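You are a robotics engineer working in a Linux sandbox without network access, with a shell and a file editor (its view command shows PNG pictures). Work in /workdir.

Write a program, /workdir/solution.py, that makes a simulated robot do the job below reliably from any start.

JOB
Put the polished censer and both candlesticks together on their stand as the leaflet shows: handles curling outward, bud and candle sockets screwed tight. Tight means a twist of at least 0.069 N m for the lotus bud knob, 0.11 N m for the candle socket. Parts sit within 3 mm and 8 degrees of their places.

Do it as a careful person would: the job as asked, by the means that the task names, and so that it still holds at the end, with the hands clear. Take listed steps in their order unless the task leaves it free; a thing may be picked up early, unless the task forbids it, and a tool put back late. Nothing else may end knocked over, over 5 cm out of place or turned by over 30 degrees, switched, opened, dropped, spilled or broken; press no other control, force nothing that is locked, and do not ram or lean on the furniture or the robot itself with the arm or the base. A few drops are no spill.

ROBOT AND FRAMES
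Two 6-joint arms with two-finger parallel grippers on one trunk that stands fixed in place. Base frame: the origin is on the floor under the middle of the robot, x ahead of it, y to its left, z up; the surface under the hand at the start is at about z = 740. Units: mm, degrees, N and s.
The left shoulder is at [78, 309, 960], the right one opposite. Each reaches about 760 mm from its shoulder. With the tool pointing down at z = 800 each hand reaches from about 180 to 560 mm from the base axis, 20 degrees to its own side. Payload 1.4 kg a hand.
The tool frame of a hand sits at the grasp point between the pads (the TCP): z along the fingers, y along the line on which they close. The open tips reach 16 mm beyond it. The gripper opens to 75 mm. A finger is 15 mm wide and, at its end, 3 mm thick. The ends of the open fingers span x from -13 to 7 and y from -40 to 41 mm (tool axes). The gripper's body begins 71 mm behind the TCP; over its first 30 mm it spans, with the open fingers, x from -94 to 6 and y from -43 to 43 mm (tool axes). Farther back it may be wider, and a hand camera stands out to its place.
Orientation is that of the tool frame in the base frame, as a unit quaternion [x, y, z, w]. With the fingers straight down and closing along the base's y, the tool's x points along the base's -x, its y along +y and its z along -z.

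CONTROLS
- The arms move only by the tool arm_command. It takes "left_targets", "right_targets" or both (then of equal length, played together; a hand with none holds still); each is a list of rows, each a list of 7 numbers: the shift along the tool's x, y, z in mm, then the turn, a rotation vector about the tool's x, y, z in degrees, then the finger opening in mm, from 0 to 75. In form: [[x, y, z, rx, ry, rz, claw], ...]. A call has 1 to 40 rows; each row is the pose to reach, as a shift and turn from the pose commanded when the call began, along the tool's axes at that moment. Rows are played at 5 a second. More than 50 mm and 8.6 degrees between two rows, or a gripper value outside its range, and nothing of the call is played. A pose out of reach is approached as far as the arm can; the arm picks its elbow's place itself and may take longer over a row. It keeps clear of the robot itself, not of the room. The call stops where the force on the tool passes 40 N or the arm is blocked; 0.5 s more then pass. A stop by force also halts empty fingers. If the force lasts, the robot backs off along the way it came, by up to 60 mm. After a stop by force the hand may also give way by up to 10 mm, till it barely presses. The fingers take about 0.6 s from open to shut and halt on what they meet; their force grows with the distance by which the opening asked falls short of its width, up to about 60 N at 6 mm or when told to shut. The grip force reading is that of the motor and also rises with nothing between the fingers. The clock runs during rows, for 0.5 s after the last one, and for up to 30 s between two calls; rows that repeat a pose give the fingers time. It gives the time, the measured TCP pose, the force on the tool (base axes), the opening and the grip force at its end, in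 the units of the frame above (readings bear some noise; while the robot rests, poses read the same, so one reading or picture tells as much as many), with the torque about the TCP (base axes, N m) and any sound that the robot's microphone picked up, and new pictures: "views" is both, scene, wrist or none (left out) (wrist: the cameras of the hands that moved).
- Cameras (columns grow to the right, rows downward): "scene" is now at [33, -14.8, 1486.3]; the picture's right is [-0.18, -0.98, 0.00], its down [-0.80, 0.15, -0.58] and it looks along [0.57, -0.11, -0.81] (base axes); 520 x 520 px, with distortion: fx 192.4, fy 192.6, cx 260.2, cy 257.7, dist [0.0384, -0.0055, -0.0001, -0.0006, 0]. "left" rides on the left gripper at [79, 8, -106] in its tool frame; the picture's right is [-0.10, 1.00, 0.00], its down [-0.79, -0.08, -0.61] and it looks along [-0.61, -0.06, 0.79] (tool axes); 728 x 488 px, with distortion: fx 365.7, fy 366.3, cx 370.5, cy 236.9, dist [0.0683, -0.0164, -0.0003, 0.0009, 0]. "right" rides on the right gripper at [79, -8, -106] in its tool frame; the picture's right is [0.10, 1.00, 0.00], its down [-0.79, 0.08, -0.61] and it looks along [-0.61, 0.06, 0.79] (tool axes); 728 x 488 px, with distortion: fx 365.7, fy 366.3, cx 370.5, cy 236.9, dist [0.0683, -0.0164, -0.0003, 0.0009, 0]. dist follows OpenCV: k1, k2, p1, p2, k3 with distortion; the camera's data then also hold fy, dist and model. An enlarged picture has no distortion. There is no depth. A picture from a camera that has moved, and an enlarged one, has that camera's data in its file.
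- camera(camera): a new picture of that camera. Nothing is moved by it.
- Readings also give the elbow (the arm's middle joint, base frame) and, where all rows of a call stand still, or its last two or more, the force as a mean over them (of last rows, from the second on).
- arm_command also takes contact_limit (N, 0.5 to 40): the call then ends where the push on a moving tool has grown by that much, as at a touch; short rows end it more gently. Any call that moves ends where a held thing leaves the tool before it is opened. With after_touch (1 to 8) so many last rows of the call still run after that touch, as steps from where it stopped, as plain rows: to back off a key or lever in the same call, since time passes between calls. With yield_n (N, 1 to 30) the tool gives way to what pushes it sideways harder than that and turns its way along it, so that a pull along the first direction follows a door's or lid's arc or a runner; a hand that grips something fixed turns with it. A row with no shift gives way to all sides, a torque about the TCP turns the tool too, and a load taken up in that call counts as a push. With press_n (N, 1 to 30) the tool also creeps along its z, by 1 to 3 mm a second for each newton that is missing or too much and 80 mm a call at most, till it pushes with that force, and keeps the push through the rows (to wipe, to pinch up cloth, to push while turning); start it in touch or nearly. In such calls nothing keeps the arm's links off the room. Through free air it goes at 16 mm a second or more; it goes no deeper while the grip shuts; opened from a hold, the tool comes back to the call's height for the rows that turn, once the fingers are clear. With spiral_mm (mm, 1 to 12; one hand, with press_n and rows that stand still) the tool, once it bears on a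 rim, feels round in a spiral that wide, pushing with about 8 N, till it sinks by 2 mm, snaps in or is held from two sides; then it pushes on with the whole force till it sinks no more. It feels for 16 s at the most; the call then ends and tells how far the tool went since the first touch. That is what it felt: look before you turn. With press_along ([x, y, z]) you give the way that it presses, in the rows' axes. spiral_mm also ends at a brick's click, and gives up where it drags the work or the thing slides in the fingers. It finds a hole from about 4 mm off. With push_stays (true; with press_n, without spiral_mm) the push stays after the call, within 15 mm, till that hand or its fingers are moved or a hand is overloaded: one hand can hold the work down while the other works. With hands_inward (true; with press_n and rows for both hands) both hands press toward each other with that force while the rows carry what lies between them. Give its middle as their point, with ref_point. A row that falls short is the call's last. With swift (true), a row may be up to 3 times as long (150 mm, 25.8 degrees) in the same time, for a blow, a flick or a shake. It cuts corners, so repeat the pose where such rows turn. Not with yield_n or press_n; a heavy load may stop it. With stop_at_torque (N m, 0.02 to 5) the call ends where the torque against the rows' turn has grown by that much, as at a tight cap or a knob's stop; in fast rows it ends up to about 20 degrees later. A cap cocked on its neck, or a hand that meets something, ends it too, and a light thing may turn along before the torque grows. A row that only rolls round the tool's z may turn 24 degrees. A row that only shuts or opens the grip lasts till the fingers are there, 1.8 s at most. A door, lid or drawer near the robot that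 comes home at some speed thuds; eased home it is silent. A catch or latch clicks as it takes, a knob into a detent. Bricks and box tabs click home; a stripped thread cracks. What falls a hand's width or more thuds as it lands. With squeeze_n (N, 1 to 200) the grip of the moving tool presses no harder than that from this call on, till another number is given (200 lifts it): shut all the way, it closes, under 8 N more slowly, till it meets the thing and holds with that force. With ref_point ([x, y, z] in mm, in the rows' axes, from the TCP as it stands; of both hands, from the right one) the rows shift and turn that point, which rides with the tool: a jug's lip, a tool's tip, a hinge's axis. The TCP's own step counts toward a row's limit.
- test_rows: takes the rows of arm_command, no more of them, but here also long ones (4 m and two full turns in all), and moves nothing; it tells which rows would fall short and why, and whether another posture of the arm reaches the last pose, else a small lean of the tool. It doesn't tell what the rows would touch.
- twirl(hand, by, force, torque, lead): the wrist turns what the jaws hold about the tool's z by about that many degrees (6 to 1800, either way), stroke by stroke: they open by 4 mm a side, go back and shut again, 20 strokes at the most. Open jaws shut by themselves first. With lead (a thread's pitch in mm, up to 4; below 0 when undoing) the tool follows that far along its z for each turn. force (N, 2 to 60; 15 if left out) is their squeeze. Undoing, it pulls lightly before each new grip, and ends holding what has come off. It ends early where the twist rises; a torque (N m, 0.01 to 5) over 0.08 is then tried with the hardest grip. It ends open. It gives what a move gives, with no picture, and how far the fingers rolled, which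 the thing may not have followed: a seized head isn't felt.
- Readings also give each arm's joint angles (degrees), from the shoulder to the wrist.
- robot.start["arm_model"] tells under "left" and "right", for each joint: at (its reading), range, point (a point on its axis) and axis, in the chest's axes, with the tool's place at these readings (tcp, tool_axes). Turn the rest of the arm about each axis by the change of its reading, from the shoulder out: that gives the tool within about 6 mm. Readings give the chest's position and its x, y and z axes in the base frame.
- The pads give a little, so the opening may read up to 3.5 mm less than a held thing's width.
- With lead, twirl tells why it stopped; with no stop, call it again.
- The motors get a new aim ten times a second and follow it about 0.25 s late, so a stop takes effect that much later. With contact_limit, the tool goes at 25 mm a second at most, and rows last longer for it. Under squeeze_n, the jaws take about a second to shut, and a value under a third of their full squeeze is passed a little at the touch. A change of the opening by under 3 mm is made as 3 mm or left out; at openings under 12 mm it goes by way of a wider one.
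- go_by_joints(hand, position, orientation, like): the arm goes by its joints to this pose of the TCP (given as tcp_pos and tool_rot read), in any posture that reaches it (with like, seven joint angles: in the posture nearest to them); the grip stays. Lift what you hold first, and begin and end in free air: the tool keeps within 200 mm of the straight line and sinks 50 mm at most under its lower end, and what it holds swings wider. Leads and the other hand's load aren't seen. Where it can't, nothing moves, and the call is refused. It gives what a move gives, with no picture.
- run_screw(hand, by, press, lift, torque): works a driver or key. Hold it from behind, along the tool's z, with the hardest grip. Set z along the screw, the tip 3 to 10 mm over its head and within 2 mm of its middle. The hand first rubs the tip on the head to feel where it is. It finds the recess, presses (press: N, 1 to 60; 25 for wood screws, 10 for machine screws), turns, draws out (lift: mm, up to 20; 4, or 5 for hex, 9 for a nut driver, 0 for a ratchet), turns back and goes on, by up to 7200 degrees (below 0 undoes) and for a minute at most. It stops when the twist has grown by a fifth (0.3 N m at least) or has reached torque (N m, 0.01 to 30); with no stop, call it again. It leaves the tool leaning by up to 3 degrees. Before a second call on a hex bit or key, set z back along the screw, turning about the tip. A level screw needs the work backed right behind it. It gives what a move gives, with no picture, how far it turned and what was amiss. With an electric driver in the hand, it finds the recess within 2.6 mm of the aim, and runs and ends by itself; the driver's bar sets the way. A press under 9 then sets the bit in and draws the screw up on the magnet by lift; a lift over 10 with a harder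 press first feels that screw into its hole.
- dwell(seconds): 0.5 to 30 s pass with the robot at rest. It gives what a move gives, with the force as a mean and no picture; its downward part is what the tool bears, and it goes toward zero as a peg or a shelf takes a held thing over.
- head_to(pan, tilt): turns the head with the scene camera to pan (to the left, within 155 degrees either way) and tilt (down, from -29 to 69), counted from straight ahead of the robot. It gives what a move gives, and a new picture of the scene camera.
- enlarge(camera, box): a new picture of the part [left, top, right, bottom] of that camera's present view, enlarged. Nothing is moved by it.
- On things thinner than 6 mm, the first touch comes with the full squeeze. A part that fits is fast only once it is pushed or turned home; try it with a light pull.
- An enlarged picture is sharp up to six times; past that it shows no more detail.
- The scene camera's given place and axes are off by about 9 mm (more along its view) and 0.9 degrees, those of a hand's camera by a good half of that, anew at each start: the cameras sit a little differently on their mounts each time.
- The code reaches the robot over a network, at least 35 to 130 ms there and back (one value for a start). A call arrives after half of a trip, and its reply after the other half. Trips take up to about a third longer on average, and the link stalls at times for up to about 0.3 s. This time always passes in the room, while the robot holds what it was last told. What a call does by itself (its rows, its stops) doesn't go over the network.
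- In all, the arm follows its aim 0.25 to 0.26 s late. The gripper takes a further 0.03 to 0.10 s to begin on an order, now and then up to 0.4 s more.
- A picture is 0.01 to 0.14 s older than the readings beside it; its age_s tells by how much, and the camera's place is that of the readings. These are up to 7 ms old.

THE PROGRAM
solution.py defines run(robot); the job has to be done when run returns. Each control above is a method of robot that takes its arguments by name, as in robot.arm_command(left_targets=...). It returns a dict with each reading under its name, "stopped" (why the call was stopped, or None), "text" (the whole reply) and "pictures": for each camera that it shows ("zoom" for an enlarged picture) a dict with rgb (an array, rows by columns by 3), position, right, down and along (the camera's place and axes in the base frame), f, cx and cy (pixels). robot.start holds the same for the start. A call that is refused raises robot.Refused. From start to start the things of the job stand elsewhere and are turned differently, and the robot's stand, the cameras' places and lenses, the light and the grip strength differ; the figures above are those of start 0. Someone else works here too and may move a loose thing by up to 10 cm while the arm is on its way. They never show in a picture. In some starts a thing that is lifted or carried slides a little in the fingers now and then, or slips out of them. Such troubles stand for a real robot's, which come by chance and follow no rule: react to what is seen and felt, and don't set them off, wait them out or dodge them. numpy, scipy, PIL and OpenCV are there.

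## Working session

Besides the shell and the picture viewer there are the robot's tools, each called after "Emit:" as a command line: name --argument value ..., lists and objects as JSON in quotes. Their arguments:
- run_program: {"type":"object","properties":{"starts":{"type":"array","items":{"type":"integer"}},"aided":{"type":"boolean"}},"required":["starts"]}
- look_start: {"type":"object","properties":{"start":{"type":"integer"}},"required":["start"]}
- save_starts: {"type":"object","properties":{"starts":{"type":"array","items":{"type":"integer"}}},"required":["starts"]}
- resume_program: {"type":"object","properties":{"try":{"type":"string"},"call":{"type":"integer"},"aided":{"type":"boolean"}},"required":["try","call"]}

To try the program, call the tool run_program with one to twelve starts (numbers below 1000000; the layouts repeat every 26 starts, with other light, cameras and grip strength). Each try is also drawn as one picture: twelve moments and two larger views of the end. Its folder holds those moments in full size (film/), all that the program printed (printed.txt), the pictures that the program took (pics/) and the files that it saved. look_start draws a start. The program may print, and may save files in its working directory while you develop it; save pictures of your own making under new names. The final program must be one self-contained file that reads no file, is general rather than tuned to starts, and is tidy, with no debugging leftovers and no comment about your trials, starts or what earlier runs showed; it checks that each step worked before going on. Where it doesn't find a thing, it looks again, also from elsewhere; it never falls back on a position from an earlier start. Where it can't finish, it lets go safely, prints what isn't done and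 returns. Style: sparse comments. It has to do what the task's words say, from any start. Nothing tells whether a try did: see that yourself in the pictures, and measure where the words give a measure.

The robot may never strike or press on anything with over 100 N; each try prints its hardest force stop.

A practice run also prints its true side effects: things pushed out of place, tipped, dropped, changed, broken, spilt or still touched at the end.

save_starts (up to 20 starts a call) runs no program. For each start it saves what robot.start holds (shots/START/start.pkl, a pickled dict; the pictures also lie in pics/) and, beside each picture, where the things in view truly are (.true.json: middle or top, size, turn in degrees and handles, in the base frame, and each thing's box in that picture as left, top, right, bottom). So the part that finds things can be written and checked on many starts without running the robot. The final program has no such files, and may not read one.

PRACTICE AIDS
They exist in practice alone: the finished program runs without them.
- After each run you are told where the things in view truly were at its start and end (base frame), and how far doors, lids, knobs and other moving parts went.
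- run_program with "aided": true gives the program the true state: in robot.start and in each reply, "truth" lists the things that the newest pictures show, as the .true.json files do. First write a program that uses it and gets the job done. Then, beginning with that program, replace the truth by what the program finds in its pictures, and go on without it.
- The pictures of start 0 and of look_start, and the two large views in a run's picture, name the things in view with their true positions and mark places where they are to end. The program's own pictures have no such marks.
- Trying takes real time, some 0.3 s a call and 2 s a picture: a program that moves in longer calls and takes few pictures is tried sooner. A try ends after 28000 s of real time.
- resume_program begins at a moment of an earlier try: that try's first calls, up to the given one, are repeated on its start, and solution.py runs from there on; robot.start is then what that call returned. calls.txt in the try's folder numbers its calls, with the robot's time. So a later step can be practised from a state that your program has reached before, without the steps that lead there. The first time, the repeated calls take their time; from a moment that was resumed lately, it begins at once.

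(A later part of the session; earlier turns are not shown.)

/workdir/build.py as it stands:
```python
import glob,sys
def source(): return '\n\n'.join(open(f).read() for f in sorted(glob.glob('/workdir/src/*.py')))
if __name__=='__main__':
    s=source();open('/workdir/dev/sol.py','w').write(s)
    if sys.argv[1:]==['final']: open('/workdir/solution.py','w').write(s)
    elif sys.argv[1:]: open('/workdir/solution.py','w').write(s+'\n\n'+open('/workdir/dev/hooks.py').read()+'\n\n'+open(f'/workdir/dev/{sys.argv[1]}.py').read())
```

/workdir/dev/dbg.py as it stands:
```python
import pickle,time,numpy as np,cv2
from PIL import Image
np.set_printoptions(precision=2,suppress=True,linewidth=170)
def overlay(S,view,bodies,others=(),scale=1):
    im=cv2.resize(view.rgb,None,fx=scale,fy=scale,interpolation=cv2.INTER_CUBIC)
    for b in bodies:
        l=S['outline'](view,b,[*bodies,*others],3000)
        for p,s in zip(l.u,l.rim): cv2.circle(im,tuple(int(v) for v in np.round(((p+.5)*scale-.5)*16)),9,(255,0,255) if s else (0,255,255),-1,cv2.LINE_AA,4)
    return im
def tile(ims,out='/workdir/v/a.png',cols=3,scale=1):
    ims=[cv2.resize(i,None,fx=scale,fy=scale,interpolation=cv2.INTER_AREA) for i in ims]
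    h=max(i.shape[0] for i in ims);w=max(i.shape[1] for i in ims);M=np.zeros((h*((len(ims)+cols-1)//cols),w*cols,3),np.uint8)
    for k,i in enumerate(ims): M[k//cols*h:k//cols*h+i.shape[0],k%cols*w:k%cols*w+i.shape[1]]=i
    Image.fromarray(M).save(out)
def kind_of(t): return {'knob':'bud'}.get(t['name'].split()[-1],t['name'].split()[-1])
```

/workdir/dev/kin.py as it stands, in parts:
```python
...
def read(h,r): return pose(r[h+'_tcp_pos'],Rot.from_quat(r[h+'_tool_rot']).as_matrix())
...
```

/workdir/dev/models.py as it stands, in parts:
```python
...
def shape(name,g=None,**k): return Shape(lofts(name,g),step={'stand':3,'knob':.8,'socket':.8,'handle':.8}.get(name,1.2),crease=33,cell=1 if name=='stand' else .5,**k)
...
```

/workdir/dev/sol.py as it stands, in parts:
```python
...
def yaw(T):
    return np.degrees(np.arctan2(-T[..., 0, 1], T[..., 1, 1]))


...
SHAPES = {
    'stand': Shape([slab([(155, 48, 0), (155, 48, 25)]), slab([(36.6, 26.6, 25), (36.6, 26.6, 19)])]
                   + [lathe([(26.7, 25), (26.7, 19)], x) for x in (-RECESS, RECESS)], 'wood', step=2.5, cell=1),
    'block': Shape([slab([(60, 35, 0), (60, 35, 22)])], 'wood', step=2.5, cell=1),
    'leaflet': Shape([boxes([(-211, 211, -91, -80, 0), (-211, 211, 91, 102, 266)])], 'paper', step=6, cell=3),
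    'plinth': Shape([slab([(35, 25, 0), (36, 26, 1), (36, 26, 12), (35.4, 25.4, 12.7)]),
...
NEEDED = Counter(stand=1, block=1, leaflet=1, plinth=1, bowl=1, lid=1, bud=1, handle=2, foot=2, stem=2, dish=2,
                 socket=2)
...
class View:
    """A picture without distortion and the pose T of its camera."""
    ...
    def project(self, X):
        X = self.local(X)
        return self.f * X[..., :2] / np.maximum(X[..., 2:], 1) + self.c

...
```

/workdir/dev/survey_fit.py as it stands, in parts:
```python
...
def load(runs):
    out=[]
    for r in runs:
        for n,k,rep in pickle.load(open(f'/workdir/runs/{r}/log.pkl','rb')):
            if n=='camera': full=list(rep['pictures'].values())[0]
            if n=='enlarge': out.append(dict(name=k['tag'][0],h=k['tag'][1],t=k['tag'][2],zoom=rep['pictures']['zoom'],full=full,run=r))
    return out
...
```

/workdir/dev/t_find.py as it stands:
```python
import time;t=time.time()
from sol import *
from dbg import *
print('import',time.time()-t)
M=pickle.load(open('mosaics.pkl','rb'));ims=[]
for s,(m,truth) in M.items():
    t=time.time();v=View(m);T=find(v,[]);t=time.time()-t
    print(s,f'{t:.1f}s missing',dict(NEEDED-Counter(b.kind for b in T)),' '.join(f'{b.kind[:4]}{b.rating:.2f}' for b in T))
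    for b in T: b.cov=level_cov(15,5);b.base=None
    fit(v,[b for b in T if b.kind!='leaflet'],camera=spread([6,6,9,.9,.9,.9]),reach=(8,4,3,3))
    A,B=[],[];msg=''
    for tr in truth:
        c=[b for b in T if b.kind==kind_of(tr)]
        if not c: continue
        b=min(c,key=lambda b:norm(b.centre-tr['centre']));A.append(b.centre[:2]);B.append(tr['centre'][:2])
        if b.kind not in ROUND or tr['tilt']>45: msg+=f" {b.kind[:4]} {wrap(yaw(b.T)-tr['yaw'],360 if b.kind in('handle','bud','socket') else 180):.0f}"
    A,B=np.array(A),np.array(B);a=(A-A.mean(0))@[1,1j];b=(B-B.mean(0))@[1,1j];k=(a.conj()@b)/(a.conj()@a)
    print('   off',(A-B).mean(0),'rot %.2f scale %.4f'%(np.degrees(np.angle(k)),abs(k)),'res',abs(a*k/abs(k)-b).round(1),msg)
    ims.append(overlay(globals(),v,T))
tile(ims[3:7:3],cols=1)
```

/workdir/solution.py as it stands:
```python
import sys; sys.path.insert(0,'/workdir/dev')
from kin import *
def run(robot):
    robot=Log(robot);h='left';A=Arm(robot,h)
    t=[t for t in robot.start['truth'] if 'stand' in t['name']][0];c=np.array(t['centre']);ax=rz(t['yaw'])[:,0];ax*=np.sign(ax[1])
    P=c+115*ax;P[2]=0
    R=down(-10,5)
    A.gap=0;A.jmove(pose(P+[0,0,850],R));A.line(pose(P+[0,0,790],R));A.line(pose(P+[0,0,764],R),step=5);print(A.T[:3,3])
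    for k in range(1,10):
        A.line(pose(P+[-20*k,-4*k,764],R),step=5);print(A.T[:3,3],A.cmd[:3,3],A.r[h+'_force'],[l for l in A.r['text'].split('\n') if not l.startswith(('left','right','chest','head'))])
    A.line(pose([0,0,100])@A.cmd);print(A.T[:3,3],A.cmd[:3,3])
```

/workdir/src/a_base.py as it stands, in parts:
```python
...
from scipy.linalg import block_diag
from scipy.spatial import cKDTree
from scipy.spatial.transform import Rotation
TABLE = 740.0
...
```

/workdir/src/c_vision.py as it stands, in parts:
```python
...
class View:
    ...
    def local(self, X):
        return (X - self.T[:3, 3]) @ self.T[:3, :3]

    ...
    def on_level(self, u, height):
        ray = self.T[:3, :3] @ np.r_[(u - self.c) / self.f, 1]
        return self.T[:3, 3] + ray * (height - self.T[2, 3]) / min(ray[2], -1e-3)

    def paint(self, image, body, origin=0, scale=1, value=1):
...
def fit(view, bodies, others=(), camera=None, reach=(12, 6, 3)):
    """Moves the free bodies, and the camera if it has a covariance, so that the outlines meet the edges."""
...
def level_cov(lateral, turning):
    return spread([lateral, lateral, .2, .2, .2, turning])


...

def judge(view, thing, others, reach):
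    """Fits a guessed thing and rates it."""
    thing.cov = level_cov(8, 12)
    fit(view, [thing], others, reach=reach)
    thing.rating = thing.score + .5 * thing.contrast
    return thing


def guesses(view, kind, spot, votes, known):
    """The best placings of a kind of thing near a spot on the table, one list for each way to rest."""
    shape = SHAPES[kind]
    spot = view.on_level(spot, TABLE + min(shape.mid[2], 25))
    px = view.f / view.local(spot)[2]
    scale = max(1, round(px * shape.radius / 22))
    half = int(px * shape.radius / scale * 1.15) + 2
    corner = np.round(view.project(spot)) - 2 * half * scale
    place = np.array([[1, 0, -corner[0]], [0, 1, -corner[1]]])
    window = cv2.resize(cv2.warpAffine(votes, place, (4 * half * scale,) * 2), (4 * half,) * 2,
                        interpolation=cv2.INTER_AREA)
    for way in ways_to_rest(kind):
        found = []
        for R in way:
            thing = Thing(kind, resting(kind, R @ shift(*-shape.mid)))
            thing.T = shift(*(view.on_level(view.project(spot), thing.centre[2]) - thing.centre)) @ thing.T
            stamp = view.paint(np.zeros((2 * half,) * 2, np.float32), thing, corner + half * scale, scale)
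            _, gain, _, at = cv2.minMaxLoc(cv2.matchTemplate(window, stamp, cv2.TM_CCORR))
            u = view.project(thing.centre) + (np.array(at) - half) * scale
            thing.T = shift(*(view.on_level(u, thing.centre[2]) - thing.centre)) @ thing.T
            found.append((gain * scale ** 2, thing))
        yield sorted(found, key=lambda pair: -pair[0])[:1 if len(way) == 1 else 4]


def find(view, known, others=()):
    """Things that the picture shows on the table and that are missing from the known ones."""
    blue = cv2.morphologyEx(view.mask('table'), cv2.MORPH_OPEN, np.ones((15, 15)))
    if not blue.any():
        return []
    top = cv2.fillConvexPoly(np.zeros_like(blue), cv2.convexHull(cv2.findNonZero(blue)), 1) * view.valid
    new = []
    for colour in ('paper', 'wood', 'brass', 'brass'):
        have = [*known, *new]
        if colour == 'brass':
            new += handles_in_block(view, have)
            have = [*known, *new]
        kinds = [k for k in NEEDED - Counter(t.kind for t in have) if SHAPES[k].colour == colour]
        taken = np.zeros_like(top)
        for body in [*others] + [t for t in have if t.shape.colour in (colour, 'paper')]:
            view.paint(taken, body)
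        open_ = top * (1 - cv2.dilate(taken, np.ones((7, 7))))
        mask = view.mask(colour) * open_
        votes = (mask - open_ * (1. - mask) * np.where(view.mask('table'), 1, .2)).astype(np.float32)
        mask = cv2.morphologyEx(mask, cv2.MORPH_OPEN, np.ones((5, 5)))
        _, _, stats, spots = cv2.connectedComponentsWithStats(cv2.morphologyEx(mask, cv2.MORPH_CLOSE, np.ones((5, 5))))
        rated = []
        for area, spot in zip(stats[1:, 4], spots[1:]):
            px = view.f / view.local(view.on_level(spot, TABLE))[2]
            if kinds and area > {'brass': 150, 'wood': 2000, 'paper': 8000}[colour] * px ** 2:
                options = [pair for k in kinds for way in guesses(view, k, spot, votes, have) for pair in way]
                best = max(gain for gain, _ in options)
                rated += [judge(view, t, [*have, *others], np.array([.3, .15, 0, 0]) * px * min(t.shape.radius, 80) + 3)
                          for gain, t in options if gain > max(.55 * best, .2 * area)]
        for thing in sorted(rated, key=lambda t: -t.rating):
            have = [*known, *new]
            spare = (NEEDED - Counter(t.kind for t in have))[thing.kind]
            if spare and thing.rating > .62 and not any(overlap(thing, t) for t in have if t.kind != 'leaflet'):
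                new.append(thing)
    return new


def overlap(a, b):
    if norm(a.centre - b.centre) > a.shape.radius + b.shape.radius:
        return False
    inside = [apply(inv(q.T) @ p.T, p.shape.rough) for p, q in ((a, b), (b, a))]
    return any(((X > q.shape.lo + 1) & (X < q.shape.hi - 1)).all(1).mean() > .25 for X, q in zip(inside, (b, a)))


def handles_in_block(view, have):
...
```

View /workdir/v/a.png

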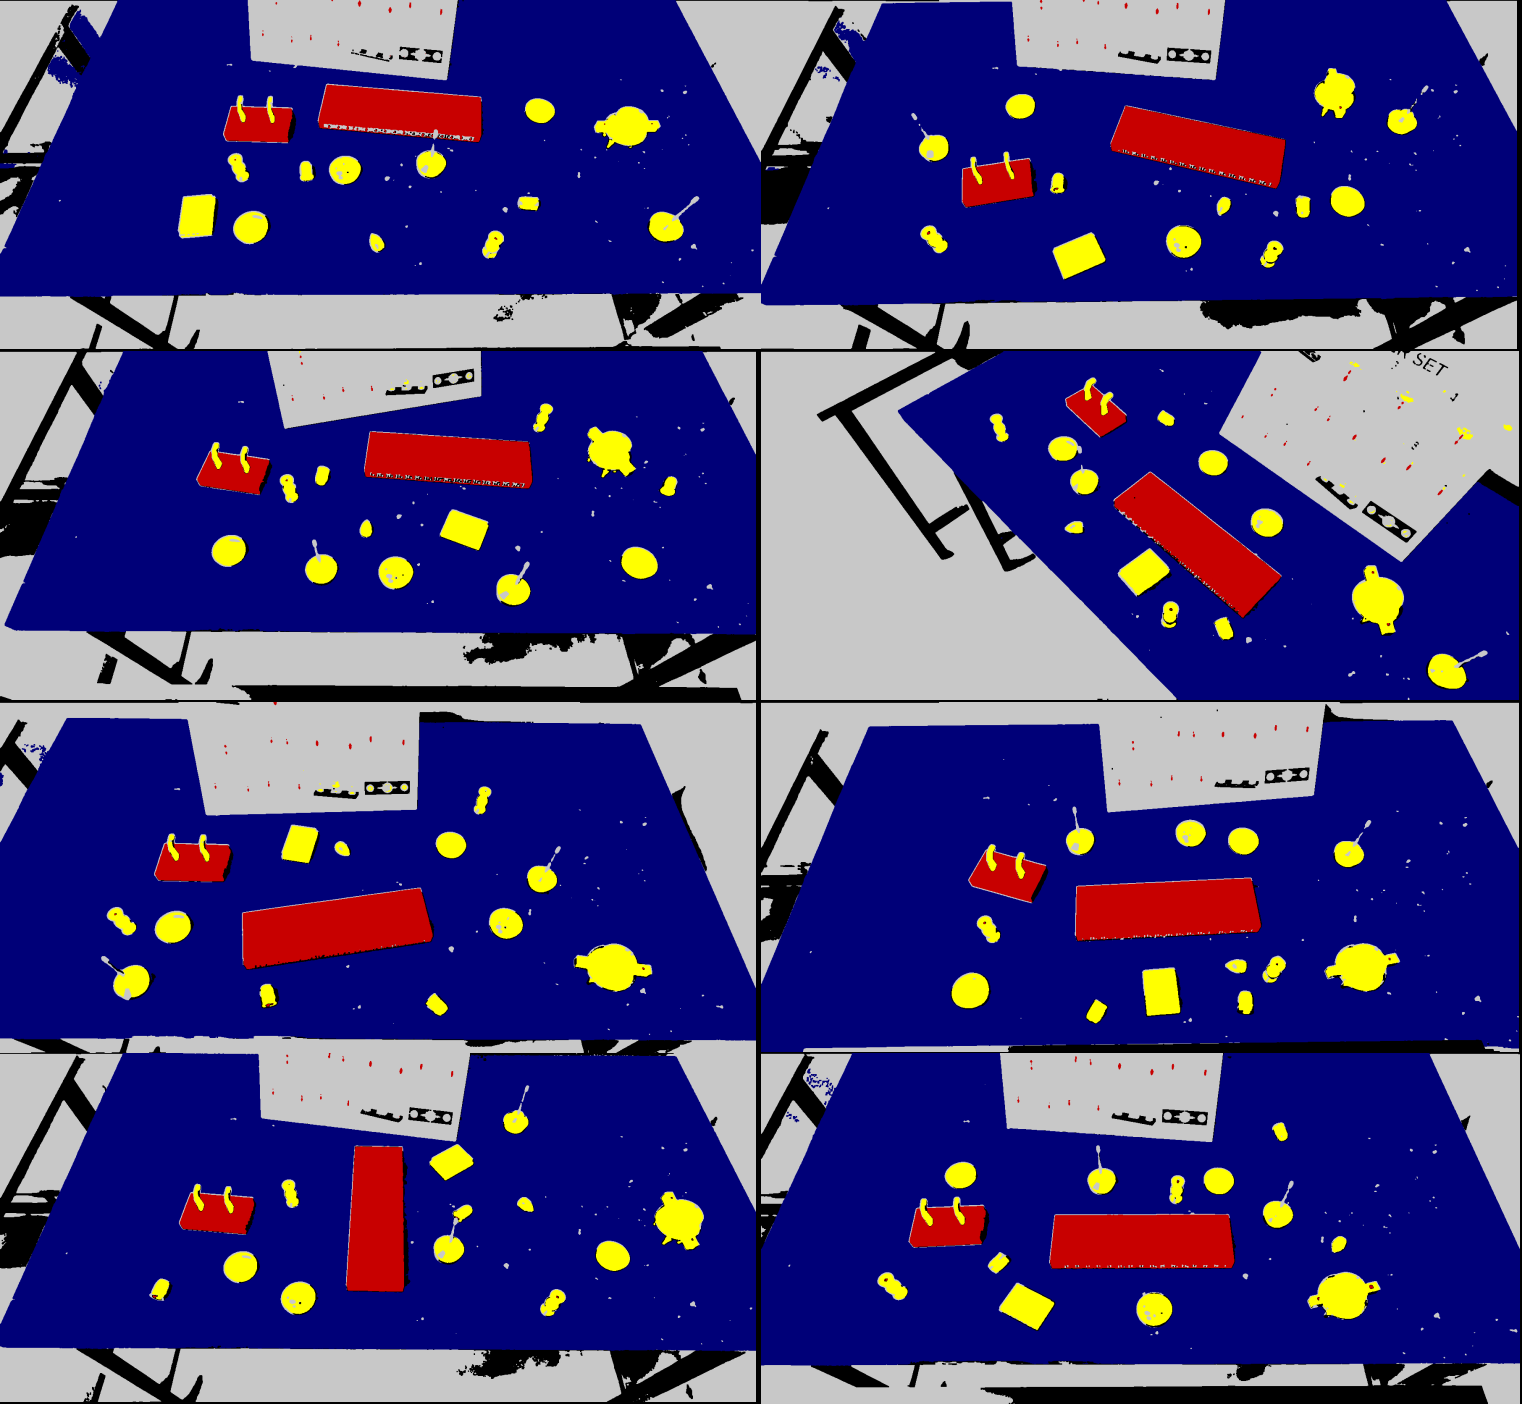

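```bash
cd /workdir; export OPENBLAS_NUM_THREADS=1; python - <<'E'
import re
s=open('src/c_vision.py').read()
a=s.index('def judge(');b=s.index('def guesses(')
s=s[:a]+'''def judge(view, thing, others, blob):
    """Fits a guessed thing and rates it by its edges and by how well it covers its blob."""
    px = view.f / view.local(thing.centre)[2]
    thing.cov = level_cov(8, 12)
    fit(view, [thing], others, reach=np.array([.25, .1, 0, 0]) * px * min(thing.shape.radius, 60) + 3)
    stamp = view.paint(np.zeros_like(blob), thing) * view.valid
    shared, own, whole = (cv2.countNonZero(m) for m in (stamp & blob, stamp, blob))
    thing.rating = .5 * thing.score + shared / max(own, 1) * (shared / whole) ** .7
    return thing


'''+s[b:]
a=s.index('def find(');b=s.index('def overlap(')
s=s[:a]+'''def find(view, known, others=()):
    """Things that the picture shows on the table and that are missing from the known ones."""
    blue = cv2.morphologyEx(view.mask('table'), cv2.MORPH_OPEN, np.ones((15, 15)))
    if not blue.any():
        return []
    top = cv2.fillConvexPoly(np.zeros_like(blue), cv2.convexHull(cv2.findNonZero(blue)), 1) * view.valid
    have = list(known)
    for colour in ('paper', 'wood', 'brass', 'brass'):
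        if colour == 'brass':
            have += handles_in_block(view, have)
        slots = [k for k in (NEEDED - Counter(t.kind for t in have)).elements() if SHAPES[k].colour == colour]
        taken = np.zeros_like(top)
        for body in [*others] + [t for t in have if t.shape.colour in (colour, 'paper')]:
            view.paint(taken, body)
        free = top * (1 - cv2.dilate(taken, np.ones((7, 7))))
        mask = view.mask(colour) * free
        votes = (mask - free * (1. - mask) * np.where(view.mask('table'), 1, .2)).astype(np.float32)
        mask = cv2.morphologyEx(cv2.morphologyEx(mask, cv2.MORPH_OPEN, np.ones((4, 4))), cv2.MORPH_CLOSE, np.ones((7, 7)))
        n, labels, stats, spots = cv2.connectedComponentsWithStats(mask)
        rows = []
        for i in range(1, n if slots else 0):
            area, px = stats[i, 4], view.f / view.local(view.on_level(spots[i], TABLE))[2]
            if area > {'brass': 150, 'wood': 2000, 'paper': 8000}[colour] * px ** 2:
                options = [pair for k in set(slots) for way in guesses(view, k, spots[i], votes) for pair in way]
                least = max(.6 * max(gain for gain, _ in options), .2 * area)
                blob = (labels == i).astype(np.uint8)
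                rated = [judge(view, t, [*have, *others], blob) for gain, t in options if gain > least]
                rows.append({t.kind: t for t in sorted(rated, key=lambda t: t.rating)})
        worth = np.array([[max(row[k].rating - .75, 0) ** 2 if k in row else 0 for k in slots] for row in rows])
        for i, j in zip(*linear_sum_assignment(worth, maximize=True)) if rows else ():
            if worth[i, j] and not any(overlap(rows[i][slots[j]], t) for t in have if t.kind != 'leaflet'):
                have.append(rows[i][slots[j]])
                have[-1].alt = {k: round(t.rating, 2) for k, t in rows[i].items()}
    return have[len(known):]


'''+s[b:]
s=s.replace('def guesses(view, kind, spot, votes, known):','def guesses(view, kind, spot, votes):')
open('src/c_vision.py','w').write(s)
s=open('src/a_base.py').read()
s=s.replace('from scipy.spatial import cKDTree','from scipy.optimize import linear_sum_assignment\nfrom scipy.spatial import cKDTree')
open('src/a_base.py','w').write(s)
E
python build.py; cd dev; sed -i "s/' '.join(f'{b.kind\[:4\]}{b.rating:.2f}' for b in T))/' '.join(f'{b.kind[:4]}{b.rating:.2f}'+''.join(f'({k[:3]}{r:.2f})' for k,r in getattr(b,'alt',{}).items() if k!=b.kind and r>b.rating-.25) for b in T))/" t_find.py; python t_find.py
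```

```text
import 1.1214690208435059
0 2.2s missing {} leaf1.20 stan1.15 bloc1.11 hand1.09 hand1.09 dish1.23(lid1.14) bowl1.18 foot1.03(dis0.87)(lid0.92) lid1.20(dis1.04) plin1.20 sock1.13(bud1.05) dish1.29(foo1.07)(lid1.27) foot1.08(dis0.99)(lid1.00) stem1.16(soc0.94) bud1.18 stem1.12 sock1.15
   off [ 1.92 13.73] rot -0.26 scale 0.9971 res [0.6 1.3 0.8 0.5 1.  1.1 1.4 1.4 0.9 2.9 1.3 0.5 0.4 0.4 0.6]  stan 1 plin 1 bowl 1 hand 1 hand 1 bud -178 sock 179 sock 180
3 2.1s missing {} leaf1.24 stan1.29 bloc1.19 hand1.07 hand1.04 bowl1.22 dish1.26(lid1.16) foot1.09(dis0.98)(lid1.01) foot1.04(dis0.88)(lid0.90) sock1.17(bud1.01) dish1.30(lid1.25) sock1.24 stem1.18(soc0.93) lid1.27(dis1.07) plin1.28 stem1.18(soc0.94) bud1.26
   off [-12.42  -5.09] rot -0.38 scale 0.9975 res [0.3 0.1 0.3 0.5 1.1 2.2 1.2 0.9 0.6 1.2 0.9 0.6 2.  0.8 0.8 0.5]  stan -0 plin -0 bowl 1 hand 1 hand 2 bud 178 sock -180 sock -180 bloc 0
5 2.1s missing {} leaf1.21 stan1.17 bloc1.18 hand1.05 hand1.05 stem1.18 bowl1.19 sock1.22(bud0.98) stem1.13(soc0.88) plin1.27 dish1.32(foo1.08)(lid1.24) dish1.24(lid1.25) foot1.11(dis0.96)(lid0.99) lid1.22(dis1.05) foot1.01(dis0.92)(lid0.93) sock1.22 bud1.18
   off [ 20.87 -12.46] rot 0.64 scale 0.9969 res [0.7 0.8 0.9 0.8 1.7 1.  0.4 0.5 1.6 1.3 2.2 1.  0.5 0.3 1.  1.1]  stan -1 plin -0 bowl -1 hand 1 hand 1 bud 180 sock 180 sock 178 bloc -1
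7 3.2s missing {'block': 1} leaf0.83 stan1.29 hand0.84(soc0.62)(bud0.65) sock1.18(bud1.04) stem1.13 dish1.29(lid1.21) dish1.27(lid1.20) foot1.06(lid0.92)(dis0.93) lid1.20(dis1.04) bud1.25 plin1.21 bowl1.20 sock1.17(bud0.99) foot1.05(lid0.93)(dis0.96) hand0.85(ste0.60) stem1.14
   off [4.43 1.97] rot 0.76 scale 0.9920 res [ 3.5  3.6  1.1  2.5 30.3  4.9  7.1  5.9 37.   2.3  3.2  3.6  5.2  5.1  2.9 11.4]  stan -0 plin -0 bowl -0 hand 98 hand 98 bud -178 sock -180 sock -180 leaf -1
9 3.5s missing {'block': 1, 'handle': 2} leaf1.04 stan1.23 plin1.17 dish1.19(foo0.99)(lid1.14) lid1.14(foo0.93)(dis1.03) dish1.30(lid1.23) bowl1.17 foot1.02(lid0.90)(dis0.90) sock1.08(bud1.05) sock1.20(bud1.12) stem1.07(han0.82) bud1.26 foot1.02 stem1.14
   off [-18.56   6.2 ] rot -0.15 scale 0.9990 res [0.5 1.  0.6 0.4 1.2 1.4 0.8 1.  0.7 0.7 0.6 0.9 0.8]  stan -0 plin 0 bowl -0 bud -180 sock 180 sock -179
10 3.3s missing {'block': 1, 'handle': 1} leaf0.97 stan1.30 lid1.22(dis1.04) dish1.27(lid1.21) foot1.02(dis0.88)(lid0.92) foot1.11(dis0.99)(lid1.02) hand0.78(soc0.57)(bud0.63) bowl1.21 stem1.17(soc0.95) bud1.21 plin1.27 dish1.27(lid1.29) sock1.11(bud1.05) sock1.15(bud1.04) stem1.13
   off [13.96  5.08] rot 0.14 scale 0.9672 res [ 6.2  7.9  6.3  4.4 17.1  5.   8.5  9.4 68.5  4.9  7.   3.9  7.1  8.7  6.7]  stan 1 plin 1 bowl 0 hand 1 hand 1 bud 178 sock -180 sock -179
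12 2.3s missing {} leaf1.34 stan1.22 bloc1.04 hand1.11 hand1.13 foot1.02(dis0.96)(lid1.03) plin1.18 stem1.12(soc0.87) bowl1.16 bud1.24 foot1.01(dis0.85)(lid0.91) dish1.24(lid1.18) dish1.27(foo1.03)(lid1.22) sock1.08(bud1.06) lid1.19(foo0.96)(dis1.05) stem1.14(soc0.94) sock1.04
   off [-5.57  3.02] rot 0.28 scale 0.9970 res [0.2 0.4 0.9 0.6 1.3 1.  0.4 0.6 1.3 0.5 1.6 1.2 1.8 1.8 1.  1.3]  stan -0 plin -1 bowl -1 hand 0 hand 0 bud -177 sock 179 sock 179 bloc -0
14 2.3s missing {} leaf1.23 bloc1.20 stan1.32 hand1.07 hand1.06 sock1.24 dish1.31(lid1.28) foot1.06(dis0.91)(lid0.95) dish1.31(lid1.28) stem1.19 foot1.11(dis0.99)(lid1.02) bowl1.22 stem1.19 plin1.26 lid1.26(dis1.09) bud1.22 sock1.18(bud1.09)
   off [23.15  3.81] rot -0.05 scale 0.9957 res [0.7 0.9 1.4 1.2 1.6 1.7 1.3 2.5 1.4 1.4 0.8 0.4 1.6 0.8 1.7 1.2]  stan 0 plin 1 bowl 0 hand 1 hand 1 bud -178 sock -180 sock -179 bloc 0
```

```bash
cd /workdir/dev; export OPENBLAS_NUM_THREADS=1; cat > t_leaf.py <<'E'
from sol import *
from dbg import *
M=pickle.load(open('mosaics.pkl','rb'));ims=[]
for s,(m,truth) in M.items():
    v=View(m);T=find(v,[]);l=[t for t in T if t.kind=='leaflet'][0]
    print(s,l.centre,yaw(l.T),[(t['centre'],t['yaw'],t['size']) for t in truth if 'leaf' in t['name']])
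    im=v.rgb.copy();p=v.paint(np.zeros(im.shape[:2],np.uint8),l);im[p>0,0]=255
    ims.append(im)
tile(ims,cols=2,scale=.35)
E
python t_leaf.py
```

```text
0 [866.76  68.83 873.  ] -98.56825236981014 []
3 [856.    51.35 872.98] -96.15196836321384 []
5 [887.96  11.52 872.98] -76.23026389246421 []
7 [ 651.62 -377.69  872.98] -136.36850582103085 [([640.0, -380.0, 873.0], -135.0, [420.0, 193.0, 265.0])]
9 [757.7  139.62 872.98] -89.47988526812965 []
10 [ 781.45 -131.49  872.99] -85.56488058518809 []
12 [842.15  32.95 872.99] -99.28009509345773 []
14 [833.08  65.54 872.98] -96.0671333801558 []
```

View /workdir/v/a.png

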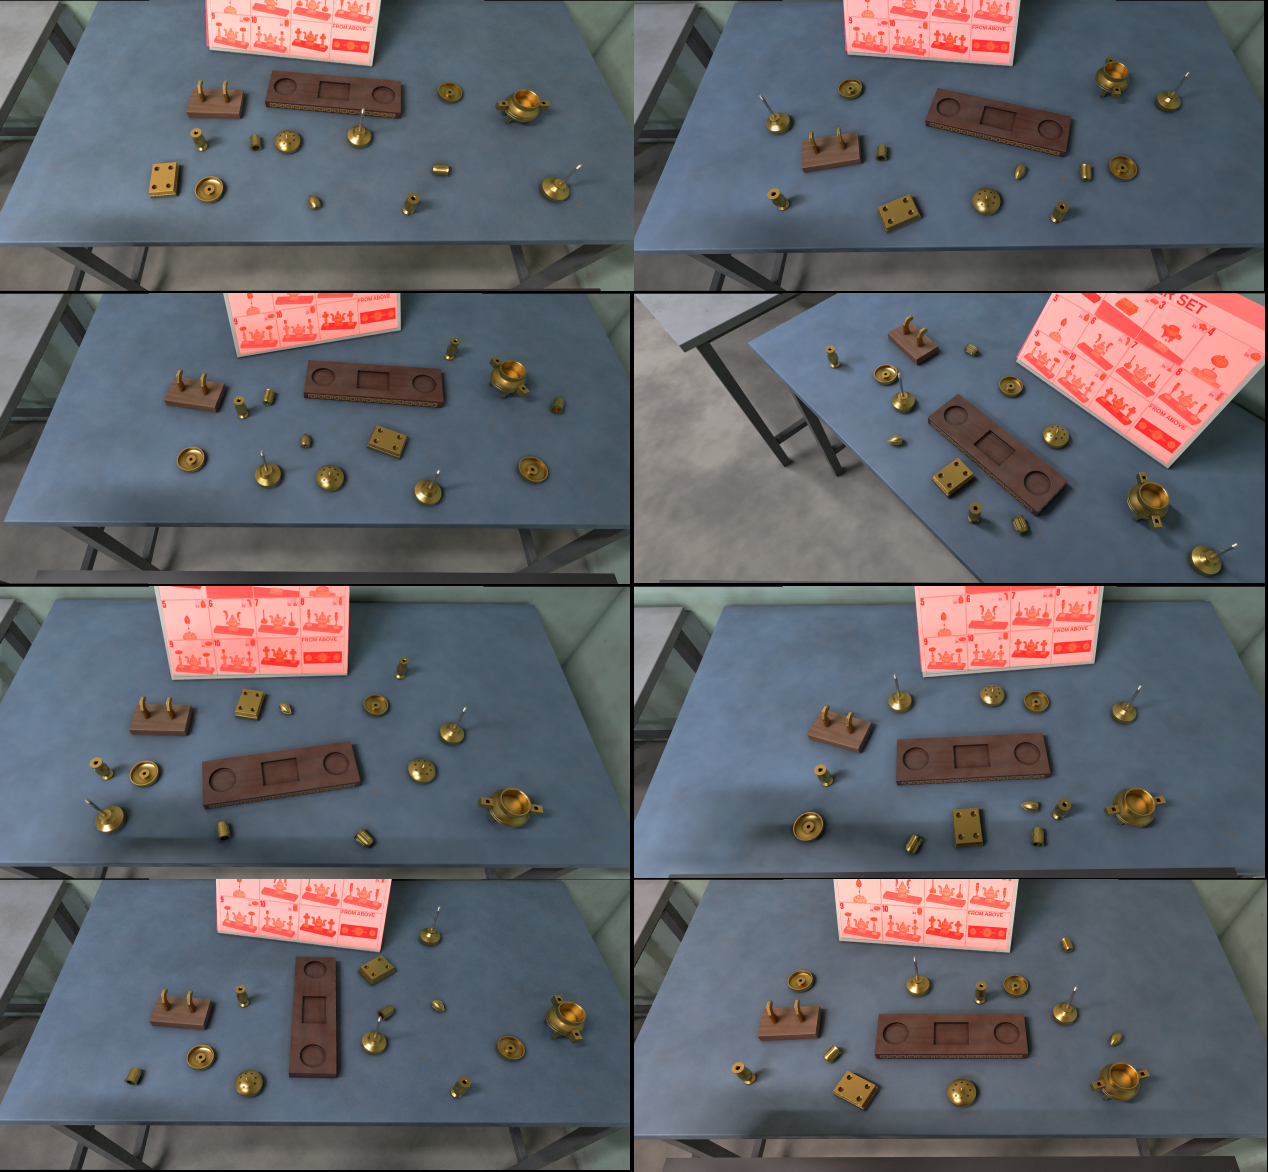

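```bash
cd /workdir/dev; export OPENBLAS_NUM_THREADS=1; cat > t_leaf.py <<'E'
import sol
from sol import *
from dbg import *
M=pickle.load(open('mosaics.pkl','rb'));ims=[]
j=sol.judge
def judge(v,t,o,b):
    a=t.centre,yaw(t.T);j(v,t,o,b)
    if t.kind=='block': 
        print(a,t.centre,yaw(t.T),t.score,t.rating)
        u=v.project(t.centre).astype(int);ims.append(overlay(globals(),v,[t])[max(0,u[1]-110):u[1]+110,u[0]-140:u[0]+140])
    return t
sol.judge=judge
for s in 9,10,14:
    m,truth=M[s];print(s)
    v=View(m);T=find(v,[])
tile(ims,cols=4)
E
python t_leaf.py
```

```text
9
10
14
(array([493.69, 350.52, 751.  ]), np.float64(90.0)) [493.64 350.14 751.  ] 93.26063175295725 0.6935209522230502 1.1936948589908067
(array([493.69, 350.52, 751.  ]), np.float64(100.0)) [493.66 350.14 751.  ] 93.26771305835783 0.6908781912761296 1.1920610910889777
(array([493.69, 350.52, 751.  ]), np.float64(80.0)) [493.66 350.13 751.  ] 93.1818111704131 0.6899851622850018 1.1916145765934139
(array([493.69, 350.52, 751.  ]), np.float64(110.0)) [493.8  350.17 751.  ] 93.4498155495479 0.7030859449995657 1.1996769791508481
```

View /workdir/v/a.png

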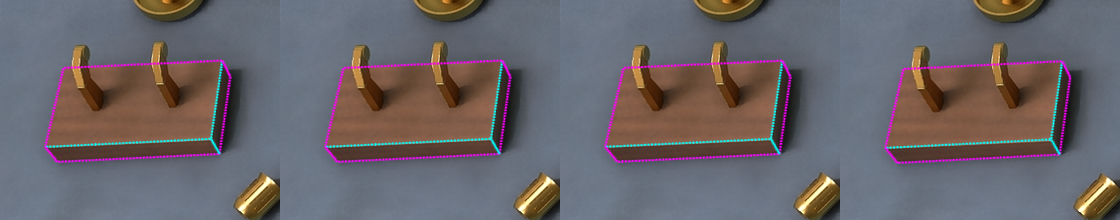

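```bash
cd /workdir; export OPENBLAS_NUM_THREADS=1; python - <<'E'
s=open('src/c_vision.py').read()
s=s.replace("""        votes = (mask - free * (1. - mask) * np.where(view.mask('table'), 1, .2)).astype(np.float32)
""","""        against = (free * (1. - mask) * np.where(view.mask('table'), 1, .2)).astype(np.float32)
""")
s=s.replace("""                options = [pair for k in set(slots) for way in guesses(view, k, spots[i], votes) for pair in way]
                least = max(.6 * max(gain for gain, _ in options), .2 * area)
                blob = (labels == i).astype(np.uint8)
""","""                blob = (labels == i).astype(np.uint8)
                options = [pair for k in set(slots) for pair in guesses(view, k, spots[i], blob - against)]
                least = max(.6 * max(gain for gain, _ in options), .2 * area)
""")
s=s.replace("yield sorted(found, key=lambda pair: -pair[0])[:1 if len(way) == 1 else 4]","yield from sorted(found, key=lambda pair: -pair[0])[:4]")
s=s.replace('"""The best placings of a kind of thing near a spot on the table, one list for each way to rest."""','"""The placings of a kind of thing near a pixel that gather the most votes."""')
open('src/c_vision.py','w').write(s)
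E
python build.py; cd dev; python t_find.py | cut -c1-260
```

```text
import 1.1094317436218262
0 2.4s missing {} leaf1.20 stan1.15 bloc1.11 hand1.09 hand1.09 dish1.23(lid1.14) bowl1.18 foot1.03(dis0.87)(lid0.92) stem1.12(soc0.88) lid1.20(dis1.04) sock1.15(bud0.98) plin1.20 sock1.13(bud0.97) dish1.29(foo1.07)(lid1.27) foot1.08(dis0.99)(lid1.00) stem1.16(
   off [ 1.91 13.7 ] rot -0.25 scale 0.9971 res [0.6 1.3 0.8 0.5 1.  1.1 1.4 1.4 0.9 2.9 1.3 0.5 0.5 0.4 0.6]  stan 1 plin 1 bowl 1 hand 1 hand 1 bud -179 sock 179 sock 180
3 2.1s missing {} leaf1.24 stan1.29 bloc1.19 hand1.07 hand1.04 bowl1.22 dish1.26(lid1.16) foot1.09(dis0.99)(lid1.01) foot1.04(dis0.88)(lid0.90) sock1.17(bud1.01) dish1.30(lid1.25) sock1.24 bud1.26 stem1.18(soc0.93) lid1.27(dis1.07) plin1.28 stem1.18(soc0.94)
   off [-12.42  -5.09] rot -0.38 scale 0.9975 res [0.3 0.1 0.3 0.5 1.1 2.2 1.2 0.9 0.6 1.2 0.9 0.6 2.  0.8 0.8 0.5]  stan -0 plin -0 bowl 1 hand 1 hand 2 bud 178 sock -180 sock -180 bloc 0
5 2.0s missing {} leaf1.21 stan1.17 bloc1.18 hand1.05 hand1.05 stem1.19 bowl1.19 sock1.22(bud0.98) stem1.13(soc0.88) sock1.22 plin1.27 bud1.18 dish1.32(foo1.08)(lid1.24) dish1.24(lid1.25) foot1.11(dis0.96)(lid0.99) lid1.22(dis1.05) foot1.01(dis0.92)(lid0.93)
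   off [ 20.85 -12.46] rot 0.64 scale 0.9969 res [0.7 0.8 0.9 0.8 1.7 1.  0.4 0.5 1.6 1.3 2.2 1.  0.5 0.3 1.  1.1]  stan -1 plin -0 bowl -1 hand 1 hand 1 bud 180 sock 180 sock 178 bloc -1
7 2.1s missing {} leaf0.83 bloc1.13 stan1.29 hand1.07 hand1.09 sock1.18(bud1.03) stem1.13 dish1.29(lid1.21) dish1.27(lid1.20) foot1.06(lid0.92)(dis0.93) lid1.20(dis1.04) bud1.26 plin1.21 bowl1.20 stem1.14(soc0.98) sock1.17(bud0.99) foot1.05(lid0.93)(dis0.96)
   off [2.1  4.09] rot 0.19 scale 0.9956 res [ 1.6  0.7  2.6  1.9  0.3  1.1  2.3  0.2  1.   2.8  1.   1.3  0.8  1.4  1.6 10.7]  stan -0 plin -0 bowl -0 hand 1 hand 1 bud -179 sock -180 sock -180 leaf -1
9 2.4s missing {} leaf1.04 bloc1.12 stan1.23 hand1.11 hand1.08 stem1.07(soc0.86) plin1.17 dish1.19(foo0.99)(lid1.14) bud1.26 foot1.02(dis0.93)(lid0.94) stem1.14 lid1.14(foo0.93)(dis1.03) dish1.30(lid1.23) bowl1.17 foot1.02(lid0.90)(dis0.90) sock1.08(bud1.07) s
   off [-18.71   6.53] rot -0.05 scale 0.9983 res [0.4 1.1 0.8 0.7 1.2 1.1 1.5 0.8 1.  1.1 0.9 0.7 0.8 1.3 1.3 0.5]  stan -0 plin -0 bowl -0 hand 1 hand 1 bud -180 sock 180 sock -179 bloc -0
10 2.4s missing {} leaf0.97 bloc1.06 stan1.30 hand1.06 hand1.04 lid1.22(dis1.04) dish1.27(lid1.21) foot1.02(dis0.88)(lid0.92) foot1.11(dis0.99)(lid1.02) stem1.13(soc0.91) bowl1.21 stem1.17(soc0.98) bud1.21 plin1.27 dish1.27(lid1.29) sock1.11(bud1.06) sock1.15(
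   off [9.47 0.47] rot -0.36 scale 0.9973 res [0.3 0.7 0.7 0.4 0.8 1.4 0.2 0.6 1.1 1.5 1.2 0.1 1.2 0.9 0.4 1.1]  stan 1 plin 1 bowl 0 hand 1 hand 1 bud 178 sock -180 sock -179 bloc 0
12 2.3s missing {} leaf1.34 stan1.22 bloc1.04 hand1.11 hand1.13 foot1.02(dis0.96)(lid1.03) plin1.18 stem1.12(soc0.88) bowl1.16 bud1.24 sock1.07(bud1.06) foot1.01(dis0.85)(lid0.91) dish1.24(lid1.18) dish1.27(foo1.03)(lid1.22) sock1.08(bud1.07) lid1.19(foo0.96)(
   off [-5.58  3.03] rot 0.28 scale 0.9970 res [0.2 0.4 0.9 0.6 1.3 1.  0.4 0.6 1.2 0.5 1.6 1.2 1.8 1.8 1.  1.3]  stan -0 plin -1 bowl -1 hand 0 hand 0 bud -177 sock 179 sock 179 bloc -0
14 2.3s missing {} leaf1.23 bloc1.20 stan1.32 hand1.07 hand1.06 sock1.24 dish1.31(lid1.27) foot1.06(dis0.91)(lid0.95) dish1.31(lid1.28) stem1.19 foot1.11(dis0.99)(lid1.02) bud1.22 sock1.17(bud1.11) bowl1.22 stem1.19 plin1.26 lid1.26(dis1.09)
   off [23.16  3.81] rot -0.05 scale 0.9957 res [0.7 0.9 1.5 1.2 1.6 1.7 1.3 2.5 1.4 1.4 0.8 0.4 1.6 0.8 1.7 1.2]  stan 0 plin 1 bowl 0 hand 1 hand 1 bud -178 sock -180 sock -179 bloc 0
```

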